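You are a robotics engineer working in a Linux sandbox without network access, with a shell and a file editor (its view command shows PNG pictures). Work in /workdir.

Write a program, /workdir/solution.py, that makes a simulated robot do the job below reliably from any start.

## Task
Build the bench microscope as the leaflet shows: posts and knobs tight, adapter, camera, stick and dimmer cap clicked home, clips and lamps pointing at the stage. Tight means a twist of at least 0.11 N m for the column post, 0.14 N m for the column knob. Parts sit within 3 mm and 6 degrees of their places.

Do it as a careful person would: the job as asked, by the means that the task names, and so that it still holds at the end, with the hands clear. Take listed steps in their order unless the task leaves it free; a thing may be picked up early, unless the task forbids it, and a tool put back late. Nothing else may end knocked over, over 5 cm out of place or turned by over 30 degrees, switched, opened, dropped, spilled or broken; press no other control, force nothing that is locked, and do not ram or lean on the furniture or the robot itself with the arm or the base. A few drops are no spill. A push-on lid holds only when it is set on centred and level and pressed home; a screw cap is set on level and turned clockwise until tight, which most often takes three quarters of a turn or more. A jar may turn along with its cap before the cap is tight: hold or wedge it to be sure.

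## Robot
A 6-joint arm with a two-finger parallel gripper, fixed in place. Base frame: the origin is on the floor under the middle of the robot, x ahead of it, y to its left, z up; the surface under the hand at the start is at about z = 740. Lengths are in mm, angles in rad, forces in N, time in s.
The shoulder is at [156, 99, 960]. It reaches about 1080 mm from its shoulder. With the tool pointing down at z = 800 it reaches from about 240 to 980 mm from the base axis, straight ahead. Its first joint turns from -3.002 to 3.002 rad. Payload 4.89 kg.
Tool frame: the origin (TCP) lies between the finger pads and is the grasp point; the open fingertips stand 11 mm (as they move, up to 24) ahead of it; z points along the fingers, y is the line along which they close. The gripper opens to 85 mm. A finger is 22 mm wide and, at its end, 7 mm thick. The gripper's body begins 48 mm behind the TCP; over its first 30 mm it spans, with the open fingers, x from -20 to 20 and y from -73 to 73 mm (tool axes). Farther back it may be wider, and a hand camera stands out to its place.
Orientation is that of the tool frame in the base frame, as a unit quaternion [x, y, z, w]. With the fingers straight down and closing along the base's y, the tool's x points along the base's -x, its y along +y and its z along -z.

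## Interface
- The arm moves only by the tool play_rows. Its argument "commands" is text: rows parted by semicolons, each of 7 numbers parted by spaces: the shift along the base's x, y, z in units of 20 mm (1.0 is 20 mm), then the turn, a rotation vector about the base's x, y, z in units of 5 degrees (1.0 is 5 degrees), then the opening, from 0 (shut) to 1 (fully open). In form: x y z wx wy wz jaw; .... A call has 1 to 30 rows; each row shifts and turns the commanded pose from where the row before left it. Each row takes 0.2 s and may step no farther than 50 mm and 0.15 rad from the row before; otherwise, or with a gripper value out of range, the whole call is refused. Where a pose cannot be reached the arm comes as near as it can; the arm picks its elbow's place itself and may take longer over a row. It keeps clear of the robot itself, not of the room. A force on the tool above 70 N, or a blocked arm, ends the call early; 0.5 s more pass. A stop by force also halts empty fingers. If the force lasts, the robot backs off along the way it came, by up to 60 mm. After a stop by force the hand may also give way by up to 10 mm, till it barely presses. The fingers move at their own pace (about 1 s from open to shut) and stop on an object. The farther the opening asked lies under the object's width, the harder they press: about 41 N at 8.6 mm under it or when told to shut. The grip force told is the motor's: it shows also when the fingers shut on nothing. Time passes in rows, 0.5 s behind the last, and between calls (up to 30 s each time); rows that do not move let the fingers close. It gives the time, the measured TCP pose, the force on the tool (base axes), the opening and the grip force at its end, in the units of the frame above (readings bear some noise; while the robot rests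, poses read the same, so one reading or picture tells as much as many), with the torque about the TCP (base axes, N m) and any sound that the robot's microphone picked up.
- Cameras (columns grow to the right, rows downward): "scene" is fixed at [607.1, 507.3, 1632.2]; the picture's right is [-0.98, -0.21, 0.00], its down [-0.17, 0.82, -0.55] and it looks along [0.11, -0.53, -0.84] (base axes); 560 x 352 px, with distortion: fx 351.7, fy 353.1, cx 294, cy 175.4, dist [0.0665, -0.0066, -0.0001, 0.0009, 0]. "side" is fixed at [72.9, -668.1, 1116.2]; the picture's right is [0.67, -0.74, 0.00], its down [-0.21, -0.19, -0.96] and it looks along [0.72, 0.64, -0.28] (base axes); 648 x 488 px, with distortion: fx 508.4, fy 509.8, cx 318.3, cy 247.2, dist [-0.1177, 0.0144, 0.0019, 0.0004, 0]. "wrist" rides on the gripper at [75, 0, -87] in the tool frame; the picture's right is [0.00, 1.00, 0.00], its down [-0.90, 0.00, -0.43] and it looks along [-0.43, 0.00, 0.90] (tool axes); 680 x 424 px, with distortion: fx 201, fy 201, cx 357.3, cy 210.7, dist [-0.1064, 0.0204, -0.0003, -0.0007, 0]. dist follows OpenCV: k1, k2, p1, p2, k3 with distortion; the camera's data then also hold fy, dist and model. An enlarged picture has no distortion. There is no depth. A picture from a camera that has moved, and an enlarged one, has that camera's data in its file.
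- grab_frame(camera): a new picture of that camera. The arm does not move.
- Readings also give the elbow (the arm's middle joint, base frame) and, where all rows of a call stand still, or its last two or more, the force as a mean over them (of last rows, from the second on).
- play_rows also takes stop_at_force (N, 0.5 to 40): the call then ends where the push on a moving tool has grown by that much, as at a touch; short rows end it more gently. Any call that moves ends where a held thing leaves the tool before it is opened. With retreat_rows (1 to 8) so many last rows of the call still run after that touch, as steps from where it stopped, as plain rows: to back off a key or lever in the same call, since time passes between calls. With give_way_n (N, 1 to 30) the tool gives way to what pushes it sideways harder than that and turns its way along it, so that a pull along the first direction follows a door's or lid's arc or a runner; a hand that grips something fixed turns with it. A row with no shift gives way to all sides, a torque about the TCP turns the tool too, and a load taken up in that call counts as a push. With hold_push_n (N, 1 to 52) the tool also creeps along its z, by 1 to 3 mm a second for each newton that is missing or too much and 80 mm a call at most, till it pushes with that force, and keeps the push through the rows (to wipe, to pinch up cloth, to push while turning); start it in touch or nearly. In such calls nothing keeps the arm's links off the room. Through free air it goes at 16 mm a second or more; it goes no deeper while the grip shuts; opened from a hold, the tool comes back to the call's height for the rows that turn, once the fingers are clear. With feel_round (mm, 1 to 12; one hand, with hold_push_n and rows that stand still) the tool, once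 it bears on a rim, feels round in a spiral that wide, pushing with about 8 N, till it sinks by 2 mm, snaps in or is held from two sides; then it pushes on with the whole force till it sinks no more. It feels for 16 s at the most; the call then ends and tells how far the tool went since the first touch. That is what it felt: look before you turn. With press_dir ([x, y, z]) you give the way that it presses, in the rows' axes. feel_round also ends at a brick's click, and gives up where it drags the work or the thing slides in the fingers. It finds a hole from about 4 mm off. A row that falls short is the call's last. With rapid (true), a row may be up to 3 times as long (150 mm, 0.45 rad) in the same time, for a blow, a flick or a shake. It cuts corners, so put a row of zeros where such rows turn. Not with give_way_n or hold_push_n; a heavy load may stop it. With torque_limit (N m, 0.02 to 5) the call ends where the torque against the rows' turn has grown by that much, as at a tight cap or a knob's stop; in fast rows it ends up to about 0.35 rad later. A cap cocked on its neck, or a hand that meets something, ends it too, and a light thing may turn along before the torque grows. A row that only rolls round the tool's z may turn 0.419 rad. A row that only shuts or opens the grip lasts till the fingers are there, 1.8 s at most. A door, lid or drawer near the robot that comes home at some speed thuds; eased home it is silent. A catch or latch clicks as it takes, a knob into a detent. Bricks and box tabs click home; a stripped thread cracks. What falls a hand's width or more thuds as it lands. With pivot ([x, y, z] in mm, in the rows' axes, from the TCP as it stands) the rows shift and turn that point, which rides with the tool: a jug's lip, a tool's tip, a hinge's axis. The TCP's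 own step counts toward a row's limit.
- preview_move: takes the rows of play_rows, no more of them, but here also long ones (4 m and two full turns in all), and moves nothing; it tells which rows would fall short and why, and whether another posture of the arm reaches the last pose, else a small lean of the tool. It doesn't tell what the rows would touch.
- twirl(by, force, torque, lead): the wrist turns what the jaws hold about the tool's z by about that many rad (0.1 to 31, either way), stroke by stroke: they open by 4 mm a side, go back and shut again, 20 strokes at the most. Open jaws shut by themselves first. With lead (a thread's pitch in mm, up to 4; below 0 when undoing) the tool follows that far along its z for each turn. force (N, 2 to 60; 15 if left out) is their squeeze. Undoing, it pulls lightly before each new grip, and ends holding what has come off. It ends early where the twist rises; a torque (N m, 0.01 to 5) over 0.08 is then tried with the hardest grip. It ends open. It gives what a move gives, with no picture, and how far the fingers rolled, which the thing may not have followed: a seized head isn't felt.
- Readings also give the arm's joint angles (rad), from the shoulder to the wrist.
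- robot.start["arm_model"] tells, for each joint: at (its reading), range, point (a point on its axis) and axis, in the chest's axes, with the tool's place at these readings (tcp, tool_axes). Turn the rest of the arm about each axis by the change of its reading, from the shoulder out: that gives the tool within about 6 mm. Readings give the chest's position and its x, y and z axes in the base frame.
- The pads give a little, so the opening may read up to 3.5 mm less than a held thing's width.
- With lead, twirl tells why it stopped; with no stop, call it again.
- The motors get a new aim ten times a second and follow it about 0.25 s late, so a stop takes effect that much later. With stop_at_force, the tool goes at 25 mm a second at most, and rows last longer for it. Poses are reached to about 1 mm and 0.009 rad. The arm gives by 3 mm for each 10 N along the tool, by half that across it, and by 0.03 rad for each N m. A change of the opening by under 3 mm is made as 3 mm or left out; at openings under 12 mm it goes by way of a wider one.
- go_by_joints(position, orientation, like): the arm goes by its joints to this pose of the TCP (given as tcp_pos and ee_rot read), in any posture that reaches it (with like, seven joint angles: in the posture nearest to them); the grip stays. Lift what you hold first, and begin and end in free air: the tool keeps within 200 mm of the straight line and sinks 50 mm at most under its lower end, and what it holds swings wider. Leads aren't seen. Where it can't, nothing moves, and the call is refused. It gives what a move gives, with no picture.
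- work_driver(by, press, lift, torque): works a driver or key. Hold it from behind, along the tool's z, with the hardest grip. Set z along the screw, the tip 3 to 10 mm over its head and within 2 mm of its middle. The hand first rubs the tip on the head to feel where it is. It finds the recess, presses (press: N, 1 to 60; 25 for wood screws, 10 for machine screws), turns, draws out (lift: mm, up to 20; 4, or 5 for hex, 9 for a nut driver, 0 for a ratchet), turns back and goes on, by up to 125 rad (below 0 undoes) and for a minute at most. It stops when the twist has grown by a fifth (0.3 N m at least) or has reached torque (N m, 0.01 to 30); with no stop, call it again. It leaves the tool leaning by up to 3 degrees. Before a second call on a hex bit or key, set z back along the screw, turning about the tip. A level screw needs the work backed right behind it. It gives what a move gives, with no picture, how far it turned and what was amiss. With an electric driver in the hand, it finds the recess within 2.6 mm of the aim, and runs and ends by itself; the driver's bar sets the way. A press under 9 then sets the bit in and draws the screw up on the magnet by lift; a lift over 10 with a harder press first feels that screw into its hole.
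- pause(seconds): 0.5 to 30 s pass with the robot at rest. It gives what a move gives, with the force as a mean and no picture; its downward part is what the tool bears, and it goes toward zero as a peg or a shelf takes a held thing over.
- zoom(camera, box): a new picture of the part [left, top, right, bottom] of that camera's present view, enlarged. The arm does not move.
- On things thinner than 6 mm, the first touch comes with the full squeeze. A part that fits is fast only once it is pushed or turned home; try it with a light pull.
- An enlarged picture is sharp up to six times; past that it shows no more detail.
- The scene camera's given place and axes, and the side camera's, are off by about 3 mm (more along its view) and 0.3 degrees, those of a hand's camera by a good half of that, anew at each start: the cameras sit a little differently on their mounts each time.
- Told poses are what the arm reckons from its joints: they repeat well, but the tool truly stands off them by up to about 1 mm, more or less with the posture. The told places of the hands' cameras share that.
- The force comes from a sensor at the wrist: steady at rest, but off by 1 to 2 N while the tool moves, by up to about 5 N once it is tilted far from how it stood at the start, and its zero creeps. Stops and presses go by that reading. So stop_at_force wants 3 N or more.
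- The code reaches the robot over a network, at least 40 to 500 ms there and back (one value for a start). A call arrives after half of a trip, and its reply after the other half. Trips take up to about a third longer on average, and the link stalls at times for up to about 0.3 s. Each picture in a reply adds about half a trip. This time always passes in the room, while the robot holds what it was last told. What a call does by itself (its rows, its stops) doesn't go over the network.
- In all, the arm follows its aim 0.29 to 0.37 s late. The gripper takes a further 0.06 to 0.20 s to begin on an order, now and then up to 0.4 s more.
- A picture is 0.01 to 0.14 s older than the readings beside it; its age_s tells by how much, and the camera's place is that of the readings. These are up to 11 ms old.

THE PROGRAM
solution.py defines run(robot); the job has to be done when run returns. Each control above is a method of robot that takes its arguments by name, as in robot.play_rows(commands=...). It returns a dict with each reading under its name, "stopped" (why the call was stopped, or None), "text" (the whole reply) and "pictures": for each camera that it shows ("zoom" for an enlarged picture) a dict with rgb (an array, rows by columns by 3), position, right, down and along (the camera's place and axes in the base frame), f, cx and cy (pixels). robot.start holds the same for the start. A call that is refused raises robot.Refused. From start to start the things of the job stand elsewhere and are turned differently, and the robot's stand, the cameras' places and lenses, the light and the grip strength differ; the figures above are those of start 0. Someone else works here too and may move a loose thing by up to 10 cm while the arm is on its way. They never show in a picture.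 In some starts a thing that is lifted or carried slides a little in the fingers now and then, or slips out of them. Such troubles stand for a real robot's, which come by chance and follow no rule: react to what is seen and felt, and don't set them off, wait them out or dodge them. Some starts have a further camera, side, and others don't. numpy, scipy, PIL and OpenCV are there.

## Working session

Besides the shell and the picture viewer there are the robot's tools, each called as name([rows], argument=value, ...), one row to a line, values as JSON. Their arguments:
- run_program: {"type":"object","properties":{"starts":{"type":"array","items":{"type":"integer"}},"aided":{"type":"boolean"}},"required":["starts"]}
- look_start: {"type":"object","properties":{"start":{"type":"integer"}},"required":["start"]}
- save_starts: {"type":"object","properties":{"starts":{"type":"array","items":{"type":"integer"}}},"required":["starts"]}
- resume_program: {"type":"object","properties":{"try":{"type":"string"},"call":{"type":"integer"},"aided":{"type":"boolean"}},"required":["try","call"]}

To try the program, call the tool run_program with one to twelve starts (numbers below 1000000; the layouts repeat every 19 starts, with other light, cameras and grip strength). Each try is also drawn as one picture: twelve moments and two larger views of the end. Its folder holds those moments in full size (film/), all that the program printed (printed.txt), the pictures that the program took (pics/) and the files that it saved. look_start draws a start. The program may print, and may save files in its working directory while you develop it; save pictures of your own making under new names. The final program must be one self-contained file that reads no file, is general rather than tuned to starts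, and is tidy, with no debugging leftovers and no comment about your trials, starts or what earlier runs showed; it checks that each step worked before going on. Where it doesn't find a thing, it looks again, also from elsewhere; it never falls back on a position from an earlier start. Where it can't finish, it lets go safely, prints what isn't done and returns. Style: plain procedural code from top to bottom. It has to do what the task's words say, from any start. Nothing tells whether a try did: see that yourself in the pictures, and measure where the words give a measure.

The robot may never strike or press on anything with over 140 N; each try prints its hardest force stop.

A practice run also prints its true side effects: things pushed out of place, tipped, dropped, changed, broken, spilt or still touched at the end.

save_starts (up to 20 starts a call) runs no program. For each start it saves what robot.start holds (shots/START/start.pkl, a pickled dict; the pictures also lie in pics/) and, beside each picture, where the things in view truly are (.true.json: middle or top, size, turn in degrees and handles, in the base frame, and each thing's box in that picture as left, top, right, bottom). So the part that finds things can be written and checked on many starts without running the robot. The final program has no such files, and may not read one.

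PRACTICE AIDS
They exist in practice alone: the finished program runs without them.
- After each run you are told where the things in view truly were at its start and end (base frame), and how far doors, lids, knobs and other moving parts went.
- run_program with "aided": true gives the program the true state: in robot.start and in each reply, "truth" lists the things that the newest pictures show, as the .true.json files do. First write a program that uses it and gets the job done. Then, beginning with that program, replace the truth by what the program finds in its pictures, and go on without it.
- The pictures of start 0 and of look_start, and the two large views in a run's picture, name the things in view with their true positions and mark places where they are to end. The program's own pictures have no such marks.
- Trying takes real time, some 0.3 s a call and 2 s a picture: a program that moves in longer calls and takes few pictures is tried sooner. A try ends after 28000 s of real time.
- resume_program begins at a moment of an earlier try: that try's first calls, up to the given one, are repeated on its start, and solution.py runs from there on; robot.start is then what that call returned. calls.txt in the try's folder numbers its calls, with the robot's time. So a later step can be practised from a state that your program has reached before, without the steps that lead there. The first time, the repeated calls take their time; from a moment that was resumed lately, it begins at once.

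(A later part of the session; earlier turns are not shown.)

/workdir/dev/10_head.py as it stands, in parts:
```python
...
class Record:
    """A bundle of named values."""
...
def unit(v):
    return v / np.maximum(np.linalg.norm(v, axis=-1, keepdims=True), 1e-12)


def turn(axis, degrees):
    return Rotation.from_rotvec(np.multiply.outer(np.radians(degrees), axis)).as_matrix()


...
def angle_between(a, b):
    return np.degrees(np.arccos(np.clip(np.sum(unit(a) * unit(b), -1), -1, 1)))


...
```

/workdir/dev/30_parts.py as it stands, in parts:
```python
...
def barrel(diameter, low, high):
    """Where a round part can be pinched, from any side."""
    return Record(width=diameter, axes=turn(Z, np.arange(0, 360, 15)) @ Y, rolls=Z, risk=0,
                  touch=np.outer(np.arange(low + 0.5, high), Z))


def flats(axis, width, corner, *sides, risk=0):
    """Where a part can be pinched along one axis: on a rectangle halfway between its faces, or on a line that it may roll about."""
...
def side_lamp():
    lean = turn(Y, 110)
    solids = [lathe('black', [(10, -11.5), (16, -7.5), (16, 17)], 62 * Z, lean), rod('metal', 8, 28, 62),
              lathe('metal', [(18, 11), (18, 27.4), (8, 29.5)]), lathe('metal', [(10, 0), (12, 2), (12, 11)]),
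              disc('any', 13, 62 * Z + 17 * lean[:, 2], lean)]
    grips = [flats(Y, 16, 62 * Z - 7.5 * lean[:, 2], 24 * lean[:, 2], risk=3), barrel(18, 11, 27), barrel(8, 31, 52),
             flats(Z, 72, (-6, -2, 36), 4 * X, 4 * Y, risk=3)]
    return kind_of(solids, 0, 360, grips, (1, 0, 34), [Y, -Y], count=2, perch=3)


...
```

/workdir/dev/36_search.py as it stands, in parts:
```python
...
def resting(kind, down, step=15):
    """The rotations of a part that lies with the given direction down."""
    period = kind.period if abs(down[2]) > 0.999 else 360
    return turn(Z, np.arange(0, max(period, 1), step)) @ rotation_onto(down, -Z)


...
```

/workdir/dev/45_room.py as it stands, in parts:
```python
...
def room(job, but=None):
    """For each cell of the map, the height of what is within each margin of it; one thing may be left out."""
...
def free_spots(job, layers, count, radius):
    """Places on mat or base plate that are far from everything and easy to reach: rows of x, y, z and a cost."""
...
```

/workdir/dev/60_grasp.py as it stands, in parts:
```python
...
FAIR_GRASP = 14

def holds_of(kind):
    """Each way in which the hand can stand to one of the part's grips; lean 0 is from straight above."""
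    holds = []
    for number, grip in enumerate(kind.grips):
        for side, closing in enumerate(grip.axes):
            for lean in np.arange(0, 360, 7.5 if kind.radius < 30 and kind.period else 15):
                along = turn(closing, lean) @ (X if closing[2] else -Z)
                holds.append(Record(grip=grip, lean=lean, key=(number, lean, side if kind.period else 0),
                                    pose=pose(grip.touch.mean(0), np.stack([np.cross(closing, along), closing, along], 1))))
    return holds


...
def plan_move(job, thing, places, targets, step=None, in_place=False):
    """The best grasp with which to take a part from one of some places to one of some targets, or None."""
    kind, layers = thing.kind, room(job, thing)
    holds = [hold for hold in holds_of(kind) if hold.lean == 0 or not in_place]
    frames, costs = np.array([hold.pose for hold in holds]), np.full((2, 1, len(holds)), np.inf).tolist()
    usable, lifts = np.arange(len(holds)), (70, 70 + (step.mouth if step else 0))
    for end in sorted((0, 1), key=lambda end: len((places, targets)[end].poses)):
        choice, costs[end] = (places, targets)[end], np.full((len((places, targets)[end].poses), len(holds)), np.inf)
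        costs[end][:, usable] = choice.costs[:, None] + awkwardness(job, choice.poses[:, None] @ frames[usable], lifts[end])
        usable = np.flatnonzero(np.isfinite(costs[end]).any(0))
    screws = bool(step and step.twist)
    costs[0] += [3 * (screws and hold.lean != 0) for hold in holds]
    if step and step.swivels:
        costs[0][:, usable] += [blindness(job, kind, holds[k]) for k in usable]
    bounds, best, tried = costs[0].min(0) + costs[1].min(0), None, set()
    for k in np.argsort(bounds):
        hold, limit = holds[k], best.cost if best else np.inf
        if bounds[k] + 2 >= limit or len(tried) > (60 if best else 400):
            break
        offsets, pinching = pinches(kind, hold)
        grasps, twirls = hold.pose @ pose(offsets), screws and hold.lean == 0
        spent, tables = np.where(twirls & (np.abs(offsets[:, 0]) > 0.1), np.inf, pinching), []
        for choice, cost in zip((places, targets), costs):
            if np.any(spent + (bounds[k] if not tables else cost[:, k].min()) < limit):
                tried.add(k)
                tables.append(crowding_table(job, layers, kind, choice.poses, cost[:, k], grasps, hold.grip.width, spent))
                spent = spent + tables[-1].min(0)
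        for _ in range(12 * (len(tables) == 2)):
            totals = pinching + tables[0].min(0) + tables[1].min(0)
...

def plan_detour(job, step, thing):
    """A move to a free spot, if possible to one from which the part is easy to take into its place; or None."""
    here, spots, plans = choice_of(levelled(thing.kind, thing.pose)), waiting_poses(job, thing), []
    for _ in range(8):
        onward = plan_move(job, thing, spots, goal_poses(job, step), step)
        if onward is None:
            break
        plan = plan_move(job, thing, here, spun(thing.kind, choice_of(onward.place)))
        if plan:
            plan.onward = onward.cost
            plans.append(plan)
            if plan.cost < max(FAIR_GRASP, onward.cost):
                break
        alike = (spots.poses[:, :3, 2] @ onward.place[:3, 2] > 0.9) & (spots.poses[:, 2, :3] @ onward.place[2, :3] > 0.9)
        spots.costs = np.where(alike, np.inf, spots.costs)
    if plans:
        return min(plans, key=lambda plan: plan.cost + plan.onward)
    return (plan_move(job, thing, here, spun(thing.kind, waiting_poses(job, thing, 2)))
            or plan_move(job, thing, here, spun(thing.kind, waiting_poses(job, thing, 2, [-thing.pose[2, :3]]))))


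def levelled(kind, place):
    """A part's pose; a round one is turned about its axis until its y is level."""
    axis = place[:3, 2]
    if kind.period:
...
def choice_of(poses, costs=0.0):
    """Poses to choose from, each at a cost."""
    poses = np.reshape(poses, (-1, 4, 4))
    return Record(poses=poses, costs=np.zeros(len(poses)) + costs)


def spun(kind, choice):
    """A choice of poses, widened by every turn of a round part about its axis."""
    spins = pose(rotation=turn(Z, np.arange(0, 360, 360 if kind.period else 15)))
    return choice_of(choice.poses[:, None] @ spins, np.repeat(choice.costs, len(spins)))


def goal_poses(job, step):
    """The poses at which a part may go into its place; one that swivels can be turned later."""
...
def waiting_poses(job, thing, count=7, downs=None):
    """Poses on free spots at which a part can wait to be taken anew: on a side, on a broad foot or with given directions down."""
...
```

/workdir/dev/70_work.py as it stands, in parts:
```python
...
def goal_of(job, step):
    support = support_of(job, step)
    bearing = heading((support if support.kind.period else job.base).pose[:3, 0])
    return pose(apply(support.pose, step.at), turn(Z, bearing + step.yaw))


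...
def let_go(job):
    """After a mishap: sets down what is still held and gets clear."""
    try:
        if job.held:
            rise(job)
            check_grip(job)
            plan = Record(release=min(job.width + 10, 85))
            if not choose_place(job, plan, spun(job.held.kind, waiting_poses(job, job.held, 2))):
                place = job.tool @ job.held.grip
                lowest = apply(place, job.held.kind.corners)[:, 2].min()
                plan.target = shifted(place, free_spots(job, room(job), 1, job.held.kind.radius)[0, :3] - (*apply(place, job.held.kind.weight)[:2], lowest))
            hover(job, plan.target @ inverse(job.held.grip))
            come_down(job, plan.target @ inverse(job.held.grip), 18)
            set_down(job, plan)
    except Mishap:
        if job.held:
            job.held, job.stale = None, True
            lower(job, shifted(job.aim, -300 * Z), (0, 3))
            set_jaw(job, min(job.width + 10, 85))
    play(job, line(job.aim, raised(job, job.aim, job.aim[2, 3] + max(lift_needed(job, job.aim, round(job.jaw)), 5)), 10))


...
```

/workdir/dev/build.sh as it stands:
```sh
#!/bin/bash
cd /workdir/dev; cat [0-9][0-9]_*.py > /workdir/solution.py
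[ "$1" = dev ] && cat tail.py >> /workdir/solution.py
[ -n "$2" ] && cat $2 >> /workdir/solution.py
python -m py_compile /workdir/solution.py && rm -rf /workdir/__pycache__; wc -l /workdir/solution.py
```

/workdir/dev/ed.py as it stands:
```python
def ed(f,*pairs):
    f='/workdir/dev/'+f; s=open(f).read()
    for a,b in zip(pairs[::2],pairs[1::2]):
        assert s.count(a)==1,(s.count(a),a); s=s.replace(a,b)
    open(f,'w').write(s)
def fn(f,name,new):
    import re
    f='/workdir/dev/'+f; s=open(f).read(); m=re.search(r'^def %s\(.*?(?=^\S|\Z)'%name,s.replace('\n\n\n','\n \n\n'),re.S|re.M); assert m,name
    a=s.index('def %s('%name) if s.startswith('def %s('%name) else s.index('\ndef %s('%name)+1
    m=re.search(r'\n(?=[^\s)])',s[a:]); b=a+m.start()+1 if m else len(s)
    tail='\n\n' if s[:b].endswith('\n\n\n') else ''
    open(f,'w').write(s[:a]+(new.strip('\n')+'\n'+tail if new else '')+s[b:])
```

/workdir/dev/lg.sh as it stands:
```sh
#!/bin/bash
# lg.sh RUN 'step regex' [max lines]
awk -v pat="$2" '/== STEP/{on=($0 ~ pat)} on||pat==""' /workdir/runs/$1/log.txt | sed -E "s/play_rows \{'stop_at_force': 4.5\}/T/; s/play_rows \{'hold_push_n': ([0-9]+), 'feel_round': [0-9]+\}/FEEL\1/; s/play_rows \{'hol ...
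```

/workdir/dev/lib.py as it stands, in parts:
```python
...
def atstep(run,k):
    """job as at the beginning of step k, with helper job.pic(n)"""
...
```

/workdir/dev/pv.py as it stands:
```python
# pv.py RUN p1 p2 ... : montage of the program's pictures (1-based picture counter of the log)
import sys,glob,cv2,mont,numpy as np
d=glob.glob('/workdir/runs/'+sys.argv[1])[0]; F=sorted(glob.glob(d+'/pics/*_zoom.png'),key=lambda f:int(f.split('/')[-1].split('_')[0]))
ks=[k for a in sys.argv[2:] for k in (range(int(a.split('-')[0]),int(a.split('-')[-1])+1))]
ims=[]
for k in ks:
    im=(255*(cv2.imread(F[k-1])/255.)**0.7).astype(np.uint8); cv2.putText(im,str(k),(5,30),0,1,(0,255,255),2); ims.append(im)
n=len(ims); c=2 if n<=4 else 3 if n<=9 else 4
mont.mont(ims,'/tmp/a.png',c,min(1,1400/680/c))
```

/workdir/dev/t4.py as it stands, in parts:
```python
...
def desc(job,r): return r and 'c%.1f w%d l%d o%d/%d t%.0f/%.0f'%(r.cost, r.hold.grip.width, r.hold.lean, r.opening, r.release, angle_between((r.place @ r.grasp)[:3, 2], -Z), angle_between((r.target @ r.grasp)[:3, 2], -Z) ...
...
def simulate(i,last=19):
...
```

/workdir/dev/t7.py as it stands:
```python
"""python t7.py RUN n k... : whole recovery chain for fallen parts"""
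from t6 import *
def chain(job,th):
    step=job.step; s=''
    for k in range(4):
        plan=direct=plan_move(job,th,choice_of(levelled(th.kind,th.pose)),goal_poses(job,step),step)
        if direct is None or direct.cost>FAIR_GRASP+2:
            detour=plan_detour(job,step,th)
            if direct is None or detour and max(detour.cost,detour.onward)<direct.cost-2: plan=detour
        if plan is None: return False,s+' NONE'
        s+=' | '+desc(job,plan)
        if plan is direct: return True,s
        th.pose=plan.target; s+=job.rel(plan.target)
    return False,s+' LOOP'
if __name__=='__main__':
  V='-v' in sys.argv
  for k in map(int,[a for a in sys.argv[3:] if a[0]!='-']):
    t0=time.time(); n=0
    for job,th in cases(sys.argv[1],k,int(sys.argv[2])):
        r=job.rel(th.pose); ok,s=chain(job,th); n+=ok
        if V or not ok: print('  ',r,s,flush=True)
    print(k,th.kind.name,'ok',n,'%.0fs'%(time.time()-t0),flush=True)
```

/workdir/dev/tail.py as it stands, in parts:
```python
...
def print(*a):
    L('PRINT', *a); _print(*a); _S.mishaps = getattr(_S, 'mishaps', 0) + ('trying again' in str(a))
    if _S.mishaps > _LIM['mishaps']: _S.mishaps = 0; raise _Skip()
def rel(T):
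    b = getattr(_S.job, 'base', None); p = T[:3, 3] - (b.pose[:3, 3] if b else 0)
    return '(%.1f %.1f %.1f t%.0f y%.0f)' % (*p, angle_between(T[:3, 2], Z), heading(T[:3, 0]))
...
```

```bash
cd /workdir/dev; export OMP_NUM_THREADS=1 OPENBLAS_NUM_THREADS=1
./lg.sh 021_start67 'STEP 8 ' 400 200 | grep -v 'plan .*None' | grep -v '^.*plan 1\.[0-9]s cost 1[34]' | cut -c1-170 | head -50; python pv.py 021_start67 321-323
```

```text
c563 p179 == STEP 8 side lamp cpu 125 real 1788 mem 306
c569 p182 inspect True 0.64 (201.3 -184.2 -25.8 t0 y82) moved 0.5 
c569 p182 plan 0.9s cost 5.4 w18 lean 15 open 28/28 tilt 15/15 at [-5.6 1.5 40.6] to (30.0 -74.0 -11.0 t0 y123)
c577 p183 picked w 17.7 last look q0.74 s1.00 [-0.1 -0.5 -0.1] err [-0.1 0. -0.3]
c580 p184 grip ok w 17.7 0.77 0.64 0.43 0.79 0.39 [-0.2 0.3 0.1] [ 0.3 1.4 -0.4]
c584 p185 grip ok w 17.7 0.75 0.53 0.49 0.47 0.38 [-0.2 0.3 0.1] [-0.1 0.5 -0.1]
c585 p186 sighted e0.86 s0.38 [0.2 0.3 0. ]
c590 p186 sink True off [-0. -0.1 -0.3] F [-0.2 0.9 -0.8]
c604 p191 inspect True 0.38 (48.6 -1.9 8.8 t87 y148) moved 43.2 
c604 p191 plan 0.1s cost 19.1 w8 lean 60 open 18/44 tilt 38/60 at [-11.4 -19.7 50.1] to (30.0 -74.0 -11.0 t0 y-57)
c604 p191 plan 1.4s cost 15.3 w18 lean 330 open 28/54 tilt 60/30 at [ -0. -14.5 38.5] to (30.0 -74.0 -11.0 t0 y-117)
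c604 p191 plan 0.2s cost 13.2 w8 lean 315 open 18/18 tilt 44/47 at [ -5.4 -20.1 52.2] to (-31.5 208.4 -9.0 t90 y-40)
c612 p192 T [ 26.1 -47.8 35.3] F [0.2, 1.2, -0.7] w 18.9
c612 p192 PRINT side lamp: something is in the way of the fingers at the side lamp; trying again
c663 p217 STOCK cpu 20 cap:0.78 plate:0.90 clip:0.74 clip:0.75 post:0.60 post:0.62 tube:0.87 tube:0.87 lamp:0.51 arm:0.69 camera:0.54 monitor:0.63 light:0.60 lens:0.68 ad
c669 p220 inspect True 0.42 (48.5 -1.8 9.2 t88 y149) moved 0.5 
c669 p220 plan 1.4s cost 15.3 w18 lean 330 open 28/54 tilt 60/30 at [ -0. -14.5 38.5] to (30.0 -74.0 -11.0 t0 y-117)
c669 p220 plan 0.1s cost 18.8 w8 lean 315 open 18/18 tilt 45/47 at [ -5.4 -20.1 52.2] to (-31.5 208.4 -9.0 t90 y-40)
c669 p220 plan 0.1s cost 17.4 w8 lean 315 open 18/18 tilt 45/47 at [ -5.2 -19.3 51.3] to (19.5 259.6 -9.0 t90 y140)
c669 p220 plan 0.1s cost 17.7 w8 lean 315 open 18/18 tilt 45/47 at [ -5.2 -19.3 51.3] to (-31.0 -251.3 -9.0 t90 y80)
c669 p220 plan 1.2s cost 17.3 w8 lean 330 open 18/44 tilt 61/30 at [-4.7 17.6 51.3] to (30.0 -74.0 -11.0 t0 y123)
c669 p220 plan 1.1s cost 17.4 w8 lean 330 open 18/44 tilt 61/30 at [ -4.7 -17.6 51.3] to (30.0 -74.0 -11.0 t0 y-102)
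c669 p220 plan 0.1s cost 17.4 w8 lean 315 open 18/18 tilt 45/47 at [ -5.2 -19.3 51.3] to (-45.2 -271.6 -9.0 t90 y40)
c676 p221 T [ 27.7 -48.2 34.2] F [0.0, 1.9, -0.7] w 17.9
c676 p221 PRINT side lamp: something is in the way of the fingers at the side lamp; trying again
c727 p246 STOCK cpu 25 cap:0.78 plate:0.90 clip:0.74 clip:0.75 post:0.60 post:0.62 tube:0.87 tube:0.87 arm:0.70 camera:0.55 monitor:0.62 light:0.57 lens:0.63 adapter:0.66
c734 p249 inspect True 0.53 (48.5 -2.2 8.8 t88 y149) moved 1.1 
c734 p249 plan 1.4s cost 15.3 w18 lean 330 open 28/54 tilt 60/30 at [ -0. -14.5 38.5] to (30.0 -74.0 -11.0 t0 y-117)
c734 p249 plan 1.3s cost 17.3 w8 lean 330 open 18/44 tilt 61/30 at [-4.7 17.6 51.3] to (30.0 -74.0 -11.0 t0 y123)
c734 p249 plan 1.1s cost 17.4 w8 lean 330 open 18/44 tilt 61/30 at [ -4.7 -17.6 51.3] to (30.0 -74.0 -11.0 t0 y-102)
c734 p249 PRINT side lamp: there is no room to take the side lamp; trying again
c785 p274 STOCK cpu 19 cap:0.78 plate:0.90 clip:0.74 clip:0.75 post:0.60 post:0.62 tube:0.87 tube:0.87 lamp:0.50 arm:0.68 camera:0.55 monitor:0.66 light:0.59 lens:0.65 ad
c792 p277 inspect True 0.55 (48.3 -2.2 8.8 t88 y149) moved 0.4 
c792 p277 plan 1.4s cost 15.3 w18 lean 330 open 28/54 tilt 60/30 at [ -0. -14.5 38.5] to (30.0 -74.0 -11.0 t0 y-117)
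c792 p277 plan 1.2s cost 17.3 w8 lean 330 open 18/44 tilt 61/30 at [-4.7 17.6 51.3] to (30.0 -74.0 -11.0 t0 y123)
c792 p277 plan 1.1s cost 17.4 w8 lean 330 open 18/44 tilt 61/30 at [ -4.7 -17.6 51.3] to (30.0 -74.0 -11.0 t0 y-102)
c792 p277 PRINT side lamp: there is no room to take the side lamp; trying again
c843 p302 STOCK cpu 24 cap:0.78 plate:0.90 clip:0.74 clip:0.75 post:0.60 post:0.62 tube:0.87 tube:0.87 arm:0.68 camera:0.51 monitor:0.65 light:0.62 lens:0.67 adapter:0.68
c849 p305 inspect True 0.54 (150.4 -339.3 -7.1 t98 y-129) moved 0.7 
c849 p305 plan 1.6s cost 15.6 w18 lean 330 open 28/54 tilt 60/30 at [ -0. -15.2 39.6] to (30.0 -74.0 -11.0 t0 y18)
c849 p305 plan 0.1s cost 10.9 w18 lean 240 open 28/28 tilt 26/33 at [ 5.8 -21.6 20. ] to (19.5 259.6 -9.0 t90 y140)
c857 p306 picked w 17.7 last look q0.56 s1.00 [0.1 0.2 0.1] err [-0.1 0. -0.8]
c860 p307 grip ok w 17.7 0.66 0.57 0.65 0.66 0.37 [-0.1 0.5 -0.2] [ 0.4 -0.6 0.6]
c864 p308 grip ok w 17.7 0.58 0.57 0.50 0.57 0.57 [ 0.2 -0. 0.1] [ 0.4 0.1 -0.4]
c866 p308 T [ 1.7 247.8 12.2] F [-0.6, -1.1, 1.8] w 17.7
c875 p311 inspect True 0.56 (19.6 260.6 -8.6 t92 y141) moved 1.3 
c875 p311 plan 0.2s cost 15.3 w18 lean 330 open 28/54 tilt 62/30 at [ -0. -16.4 38.9] to (30.0 -74.0 -11.0 t0 y18)
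c884 p312 picked w 17.9 last look q0.61 s0.85 [ 0.3 -0.7 -0. ] err [0.9 0. 0.5]
c887 p313 grip ok w 17.9 0.61 0.66 0.59 0.66 0.40 [-0. 0.3 0.1] [-0.8 -0.2 0.5]
c894 p314 grip ok w 17.9 0.64 0.57 0.56 0.57 0.55 [-0.3 -0.7 -0.4] [-0.3 0.5 0.3]
```

View /tmp/a.png

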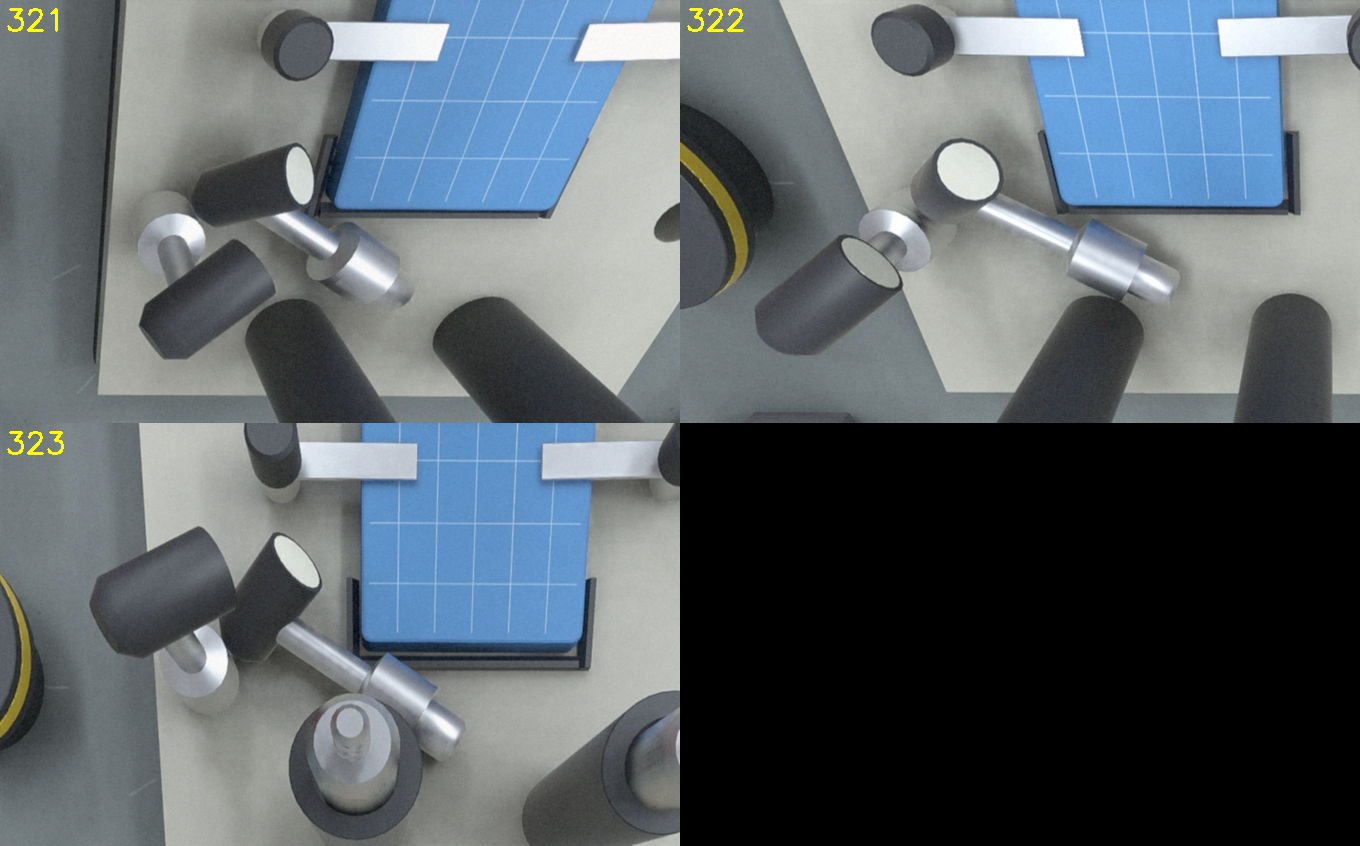

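```bash
cd /workdir/dev; export OMP_NUM_THREADS=1 OPENBLAS_NUM_THREADS=1
python - <<'E'
from ed import *
fn('30_parts.py','barrel','''def barrel(diameter, low, high, at=(0, 0, 0), lean=np.eye(3), risk=0):
    """Where a round part can be pinched, from any side."""
    return Record(width=diameter, axes=turn(Z, np.arange(0, 360, 15)) @ Y @ lean.T, rolls=lean[:, 2], risk=risk,
                  touch=np.outer(np.arange(low + 0.5, high), lean[:, 2]) + at)
''')
ed('30_parts.py',"""    grips = [flats(Y, 16, 62 * Z - 7.5 * lean[:, 2], 24 * lean[:, 2], risk=3), barrel(18, 11, 27), barrel(8, 31, 52),
             flats(Z, 72, (-6, -2, 36), 4 * X, 4 * Y, risk=3)]""","""    grips = [barrel(16, -7.5, 16.5, 62 * Z, lean, risk=3), barrel(18, 11, 27), barrel(8, 31, 52),
             flats(Z, 72, (-6, -2, 36), 4 * X, 4 * Y, risk=3)]""")
fn('60_grasp.py','holds_of','''def holds_of(kind):
    """Each way in which the hand can stand to one of the part's grips; a plumb one is from straight above the upright part."""
    holds = []
    for number, grip in enumerate(kind.grips):
        for side, closing in enumerate(grip.axes):
            for lean in np.arange(0, 360, 7.5 if kind.radius < 30 and kind.period else 15):
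                along = turn(closing, lean) @ (X if closing[2] ** 2 == 1 else unit(closing[2] * closing - Z))
                holds.append(Record(grip=grip, lean=lean, plumb=along[2] < -0.9999, key=(number, lean, side if kind.period else 0),
                                    pose=pose(grip.touch.mean(0), np.stack([np.cross(closing, along), closing, along], 1))))
    return holds
''')
ed('60_grasp.py',"if hold.lean == 0 or not in_place]","if hold.plumb or not in_place]","[3 * (screws and hold.lean != 0) for hold in holds]","[3 * (screws and not hold.plumb) for hold in holds]","screws and hold.lean == 0","screws and hold.plumb")
E
grep -n "lean" 60_grasp.py 70_work.py
cat > e.py <<'E'
from t7 import *
for k in (8,9):
    job=atstep('021_start67',9)
    used=[s.part for s in job.steps if s.done]; th=[t for t in job.things if t.kind is job.step.kind and t not in used][0]
    if k==8:
        job.things.remove(job.steps[8].part); job.steps[8].done=False; job.step=job.steps[8]
    print(job.rel(th.pose), th.pose[:3,0].round(2)); t0=time.time(); print(chain(job,th),time.time()-t0)
E
python e.py
```

```text
60_grasp.py:11:            for lean in np.arange(0, 360, 7.5 if kind.radius < 30 and kind.period else 15):
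60_grasp.py:12:                along = turn(closing, lean) @ (X if closing[2] ** 2 == 1 else unit(closing[2] * closing - Z))
60_grasp.py:13:                holds.append(Record(grip=grip, lean=lean, plumb=along[2] < -0.9999, key=(number, lean, side if kind.period else 0),
60_grasp.py:50:    """What it costs to have the tool at these poses; infinite where it leans too far or cannot reach them from a height."""
(48.1 -2.5 8.9 t88.6 y149) [-0.66  0.4   0.64]
(True, ' | c16.1 w16 l300 o22/22 t16/16(-75.8 -207.3 -8.7 t88.6 y-162) | c17.0 w18 l60 o28/54 t29/60') 23.017380237579346
(48.1 -2.5 8.9 t88.6 y149) [-0.66  0.4   0.64]
(False, ' NONE') 11.969529151916504
```

```bash
cd /workdir/dev; export OMP_NUM_THREADS=1 OPENBLAS_NUM_THREADS=1
(timeout 560 python t4.py 0 3 7 10 > /tmp/o1 2>&1 &  timeout 560 python t4.py 13 15 17 18 > /tmp/o2 2>&1; wait); cat /tmp/o1 /tmp/o2 | cut -c1-230
```

```text
L0 61s
   stage clip (-75 301 -10 t94 y100) | [direct None] park c8.9 w13 l262 o19/19 t5/8(-71 -145 -12 t90 y44) | c13.5 w13 l322 o19/19 t53/38 6s
   side lamp (120 -365 -16 t92 y-82) | [direct None] park c9.9 w72 l75 o82/82 t10/15(-5 -249 -9 t90 y-120) | c12.7 w18 l60 o28/54 t30/60 | adjust 75 c7.7 w16 l0 o26/26 t0/0 2s
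   zoom lens (181 -340 -12 t83 y-22) | [direct None] park c4.7 w32 l105 o42/42 t22/22(84 170 -2 t83 y-0) | c4.3 w42 l45 o52/52 t38/45 10s
L3 59s
   stage clip (-130 255 -9 t96 y162) | [direct None] park c10.4 w31 l277 o37/41 t7/3(-26 -226 -12 t90 y24) | c13.5 w13 l322 o19/19 t53/38 3s
L7 64s
   stage clip (-144 271 -11 t91 y66) | [direct None] park c9.4 w6 l277 o24/24 t9/8(-57 -169 -12 t90 y-36) | c11.8 w13 l330 o19/19 t60/30 2s
   stage clip (7 306 -11 t92 y-153) | [direct None] park c6.3 w31 l277 o41/41 t3/3(-63 -257 -12 t90 y44) | c13.5 w13 l322 o19/19 t53/38 6s
   column knob (31 354 -17 t72 y39) | [direct 23.2] park c4.5 w28 l270 o38/38 t18/18(-21 242 -8 t72 y-160) | c7.8 w28 l330 o38/38 t42/30 | adjust 0 c5.4 w28 l0 o38/38 t0/0 13s
L10 110s
   stage clip (-75 311 -6 t103 y127) | [direct None] park c13.2 w0 l270 o19/11 t13/4(-1 255 -12 t90 y-56) | c14.8 w13 l330 o19/19 t60/30 | adjust 165 c4.3 w13 l0 o23/23 t0/0 7s
   side lamp (150 -339 -7 t99 y-130) | [direct None] park c13.8 w18 l240 o36/36 t25/33(-96 -221 -9 t90 y-120) | [direct None] park c5.5 w18 l270 o28/28 t0/0(-96 -221 -9 t90 y-120) | [direct None] park c5.5 w18 l270 o28/28 t0/0(-96
L13 90s
   stage clip (-68 368 5 t179 y-62) | [direct None] park c13.4 w6 l150 o24/24 t31/60(18 -250 -12 t90 y-156) | [direct 22.0] park c6.2 w31 l277 o41/41 t3/3(-23 -241 -12 t90 y44) | c11.5 w13 l330 o19/19 t60/30 9s
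   column knob (-27 401 -3 t179 y-172) | [direct None] park c11.4 w20 l150 o30/30 t31/60(28 -222 -4 t90 y-170) | c12.4 w28 l60 o46/38 t33/60 | adjust 0 c5.3 w28 l0 o38/38 t0/0 31s
L15 49s
   stage clip (-152 284 -11 t89 y100) | [direct 22.2] park c9.3 w6 l277 o24/24 t7/8(-65 -225 -12 t90 y-96) | c11.9 w13 l330 o19/19 t60/30 2s
   stage clip (-115 159 -13 t88 y-103) | c13.9 w13 l60 o19/19 t30/60 0s
   zoom lens (189 -57 -6 t89 y-82) | [direct None] park c5.7 w42 l105 o52/52 t16/22(72 -198 -2 t83 y-0) | c4.4 w42 l45 o52/52 t38/45 11s
L17 71s
   stage clip (-48 282 -12 t88 y-87) | [direct None] park c12.0 w6 l60 o24/24 t28/30(51 -213 -12 t90 y-36) | c12.8 w13 l330 o19/19 t60/30 2s
   column knob (89 392 -2 t179 y-169) | [direct None] park c9.0 w28 l240 o38/38 t59/30(78 174 -4 t90 y90) | c11.9 w28 l60 o46/38 t33/60 | adjust 0 c5.4 w28 l0 o38/38 t0/0 29s
L18 61s
   stage clip (-87 372 -21 t84 y-65) | [direct 19.5] park c9.2 w31 l120 o41/41 t13/34(-30 260 -12 t90 y4) | c11.5 w13 l330 o19/19 t60/30 2s
   stage clip (-126 274 -11 t91 y163) | [direct None] park c10.0 w0 l82 o11/11 t2/3(-30 260 -12 t90 y4) | c12.0 w13 l330 o19/19 t60/30 2s
```

```bash
cd /workdir/dev; export OMP_NUM_THREADS=1 OPENBLAS_NUM_THREADS=1; grep -A3 '^L10' /tmp/o1; 
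cat > e.py <<'E'
from t4 import *
job=simulate(10,8); step=job.steps[8]
for step in job.steps[8:10]:
    job.step=step; used=[s.part for s in job.steps if s.done]
    c=[t for t in job.things if t.kind is step.kind and t not in used]; th=max(c,key=lambda t:getattr(t,'belief',0))
    print(rel(job,th.pose), th.pose[2,:3].round(2))
    if th.pose[2,2]>0.9: th.pose=goal_of(job,step); step.part=th; step.done=True; continue
    spots=waiting_poses(job,th); print(len(spots.poses))
    for sgn in (1,-1):
        m=spots.poses[:,2,1]*sgn>0.5
        t0=time.time(); p=plan_move(job,th,choice_of(spots.poses[m],spots.costs[m]),goal_poses(job,step),step); print(sgn,desc(job,p),p and rel(job,p.place),time.time()-t0)
        if p: q=plan_move(job,th,choice_of(th.pose),choice_of(p.place)); print('  ',desc(job,q))
    break
E
python e.py
```

```text
L10 110s
   stage clip (-75 311 -6 t103 y127) | [direct None] park c13.2 w0 l270 o19/11 t13/4(-1 255 -12 t90 y-56) | c14.8 w13 l330 o19/19 t60/30 | adjust 165 c4.3 w13 l0 o23/23 t0/0 7s
   side lamp (150 -339 -7 t99 y-130) | [direct None] park c13.8 w18 l240 o36/36 t25/33(-96 -221 -9 t90 y-120) | [direct None] park c5.5 w18 l270 o28/28 t0/0(-96 -221 -9 t90 y-120) | [direct None] park c5.5 w18 l270 o28/28 t0/0(-96 -221 -9 t90 y-120) | [direct None] park c5.5 w18 l270 o28/28 t0/0(-96 -221 -9 t90 y-120) 50s
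L10 30s
   stage clip (-75 311 -6 t103 y127) | [direct None] park c13.2 w0 l270 o19/11 t13/4(-1 255 -12 t90 y-56) | c14.8 w13 l330 o19/19 t60/30 | adjust 165 c4.3 w13 l0 o23/23 t0/0 7s
(201 -184 -25 t1 y82) [ 0.01 -0.    1.  ]
(150 -339 -7 t99 y-130) [ 0.49 -0.86 -0.15]
252
1 c14.3 w18 l60 o28/54 t30/60 (-33 -257 -9 t90 y-120) 0.8048617839813232
   None
-1 c17.5 w18 l330 o28/54 t60/30 (-32 208 -9 t90 y-40) 0.832160234451294
   c12.4 w18 l240 o36/36 t25/33
```

```bash
cd /workdir/dev; export OMP_NUM_THREADS=1 OPENBLAS_NUM_THREADS=1
python - <<'E'
from ed import *
fn('60_grasp.py','plan_detour','''def plan_detour(job, step, thing):
    """A move to a free spot, if possible to one from which the part is easy to take into its place; or None."""
    kind, here, lying = thing.kind, choice_of(levelled(thing.kind, thing.pose)), -thing.pose[2, :3]
    asides = [(down, plan_move(job, thing, here, spun(kind, waiting_poses(job, thing, 2, [down])))) for down in waiting_downs(kind)]
    asides = [(down, plan) for down, plan in asides if plan]
    if not asides:
        return plan_move(job, thing, here, spun(kind, waiting_poses(job, thing, 2, [lying])))
    spots, plans = waiting_poses(job, thing, 7, [down for down, _ in asides]), []
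    for _ in range(8):
        onward = plan_move(job, thing, spots, goal_poses(job, step), step)
        if onward is None:
            break
        plan = plan_move(job, thing, here, spun(kind, choice_of(onward.place)))
        if plan:
            plan.onward = onward.cost
            plans.append(plan)
            if plan.cost < max(FAIR_GRASP, onward.cost):
                break
        alike = (spots.poses[:, :3, 2] @ onward.place[:3, 2] > 0.9) & (spots.poses[:, 2, :3] @ onward.place[2, :3] > 0.9)
        spots.costs = np.where(alike, np.inf, spots.costs)
    if plans:
        return min(plans, key=lambda plan: plan.cost + plan.onward)
    return min(asides, key=lambda aside: aside[1].cost + 8 * (aside[0] @ lying > 0.9))[1]
''')
fn('60_grasp.py','waiting_poses','''def waiting_downs(kind):
    """The directions of a part that may point down while it waits to be taken anew: a side or a broad foot."""
    stands = np.ptp(kind.corners[kind.corners[:, 2] < 0.1, :2], axis=0).min() > 0.32 * kind.weight[2]
    return [down for down in kind.rests if abs(down[2]) < 0.5][:2] + [-Z] * int(stands)


def waiting_poses(job, thing, count=2, downs=None):
    """Poses of a part on some free spots, with one of the directions down."""
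    kind = thing.kind
    rotations = np.array([levelled(kind, pose(rotation=rotation))[:3, :3]
                          for down in downs or waiting_downs(kind) for rotation in resting(kind, down, 20)])
    places = -(rotations @ kind.middle) * (1, 1, 0) - np.outer((kind.corners @ rotations[:, 2].T).min(0), Z)
    spots = free_spots(job, room(job, thing), count, kind.radius)
    return choice_of(pose(spots[:, None, :3] + places, rotations), (spots[:, 3:] + angle_between(rotations[:, :, 2], Z) / 60).ravel())
''')
ed('70_work.py',"waiting_poses(job, thing, 2))","waiting_poses(job, thing))","waiting_poses(job, job.held, 2))","waiting_poses(job, job.held))")
E
grep -n "waiting_poses" [0-9]*.py | cut -c1-150
(timeout 560 python t4.py 10 0 13 > /tmp/o1 2>&1 &  timeout 560 python t4.py 17 7 9 > /tmp/o2 2>&1; wait); cat /tmp/o1 /tmp/o2 | cut -c1-230
```

```text
60_grasp.py:169:    asides = [(down, plan_move(job, thing, here, spun(kind, waiting_poses(job, thing, 2, [down])))) for down in waiting_downs(kind)]
60_grasp.py:172:        return plan_move(job, thing, here, spun(kind, waiting_poses(job, thing, 2, [lying])))
60_grasp.py:173:    spots, plans = waiting_poses(job, thing, 7, [down for down, _ in asides]), []
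60_grasp.py:228:def waiting_poses(job, thing, count=2, downs=None):
70_work.py:281:            plan, targets = detour, spun(thing.kind, waiting_poses(job, thing))
70_work.py:319:            if not choose_place(job, plan, spun(job.held.kind, waiting_poses(job, job.held))):
L10 52s
   stage clip (-75 311 -6 t103 y127) | [direct None] park c13.2 w0 l270 o19/11 t13/4(-1 255 -12 t90 y-56) | c14.8 w13 l330 o19/19 t60/30 | adjust 165 c4.3 w13 l0 o23/23 t0/0 2s
   side lamp (150 -339 -7 t99 y-130) | [direct None] park c12.4 w18 l240 o36/36 t25/33(-32 208 -9 t90 y-40) | c16.0 w18 l330 o28/54 t60/30 2s
L0 52s
   stage clip (-75 301 -10 t94 y100) | [direct None] park c8.9 w13 l262 o19/19 t5/8(-71 -145 -12 t90 y44) | c13.5 w13 l322 o19/19 t53/38 2s
   side lamp (120 -365 -16 t92 y-82) | [direct None] park c9.9 w72 l75 o82/82 t10/15(-5 -249 -9 t90 y-120) | c12.7 w18 l60 o28/54 t30/60 | adjust 75 c7.7 w16 l0 o26/26 t0/0 2s
   zoom lens (181 -340 -12 t83 y-22) | [direct None] park c4.7 w32 l105 o42/42 t22/22(84 170 -2 t83 y-0) | c4.3 w42 l45 o52/52 t38/45 3s
L13 64s
   stage clip (-68 368 5 t179 y-62) | [direct None] park c13.4 w6 l150 o24/24 t31/60(18 -250 -12 t90 y-156) | [direct 22.0] park c6.2 w31 l277 o41/41 t3/3(-23 -241 -12 t90 y44) | c11.5 w13 l330 o19/19 t60/30 7s
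   column knob (-27 401 -3 t179 y-172) | [direct None] park c9.5 w20 l240 o30/30 t60/30(73 182 -4 t90 y50) | c9.0 w28 l330 o38/38 t60/30 | adjust 0 c5.3 w28 l0 o38/38 t0/0 8s
L17 41s
   stage clip (-48 282 -12 t88 y-87) | [direct None] park c12.0 w6 l60 o24/24 t28/30(51 -213 -12 t90 y-36) | c12.8 w13 l330 o19/19 t60/30 2s
   column knob (89 392 -2 t179 y-169) | [direct None] park c12.3 w28 l240 o38/46 t59/33(102 174 -4 t90 y-90) | c9.0 w28 l60 o38/38 t30/60 | adjust 0 c5.4 w28 l0 o38/38 t0/0 4s
L7 65s
   stage clip (-144 271 -11 t91 y66) | [direct None] park c9.4 w6 l277 o24/24 t9/8(-57 -169 -12 t90 y-36) | c11.8 w13 l330 o19/19 t60/30 2s
   stage clip (7 306 -11 t92 y-153) | [direct None] park c6.3 w31 l277 o41/41 t3/3(-63 -257 -12 t90 y44) | c13.5 w13 l322 o19/19 t53/38 2s
   column knob (31 354 -17 t72 y39) | [direct 23.2] park c4.5 w28 l270 o38/38 t18/18(-21 242 -8 t72 y-160) | c7.8 w28 l330 o38/38 t42/30 | adjust 0 c5.4 w28 l0 o38/38 t0/0 16s
L9 54s
   stage clip (-75 282 -12 t88 y119) | [direct 17.1] park c7.8 w13 l262 o23/23 t10/8(22 -206 -12 t90 y24) | c11.8 w13 l330 o19/19 t60/30 2s
   column knob (-6 361 -17 t72 y104) | [direct None] park c5.3 w28 l270 o38/38 t18/18(27 166 -8 t72 y180) | c7.8 w28 l330 o38/38 t42/30 | adjust 0 c5.3 w28 l0 o38/38 t0/0 6s
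```

```bash
cd /workdir/dev; ./build.sh dev; cat limits.txt
```

```text
2077 /workdir/solution.py
9000 8
```

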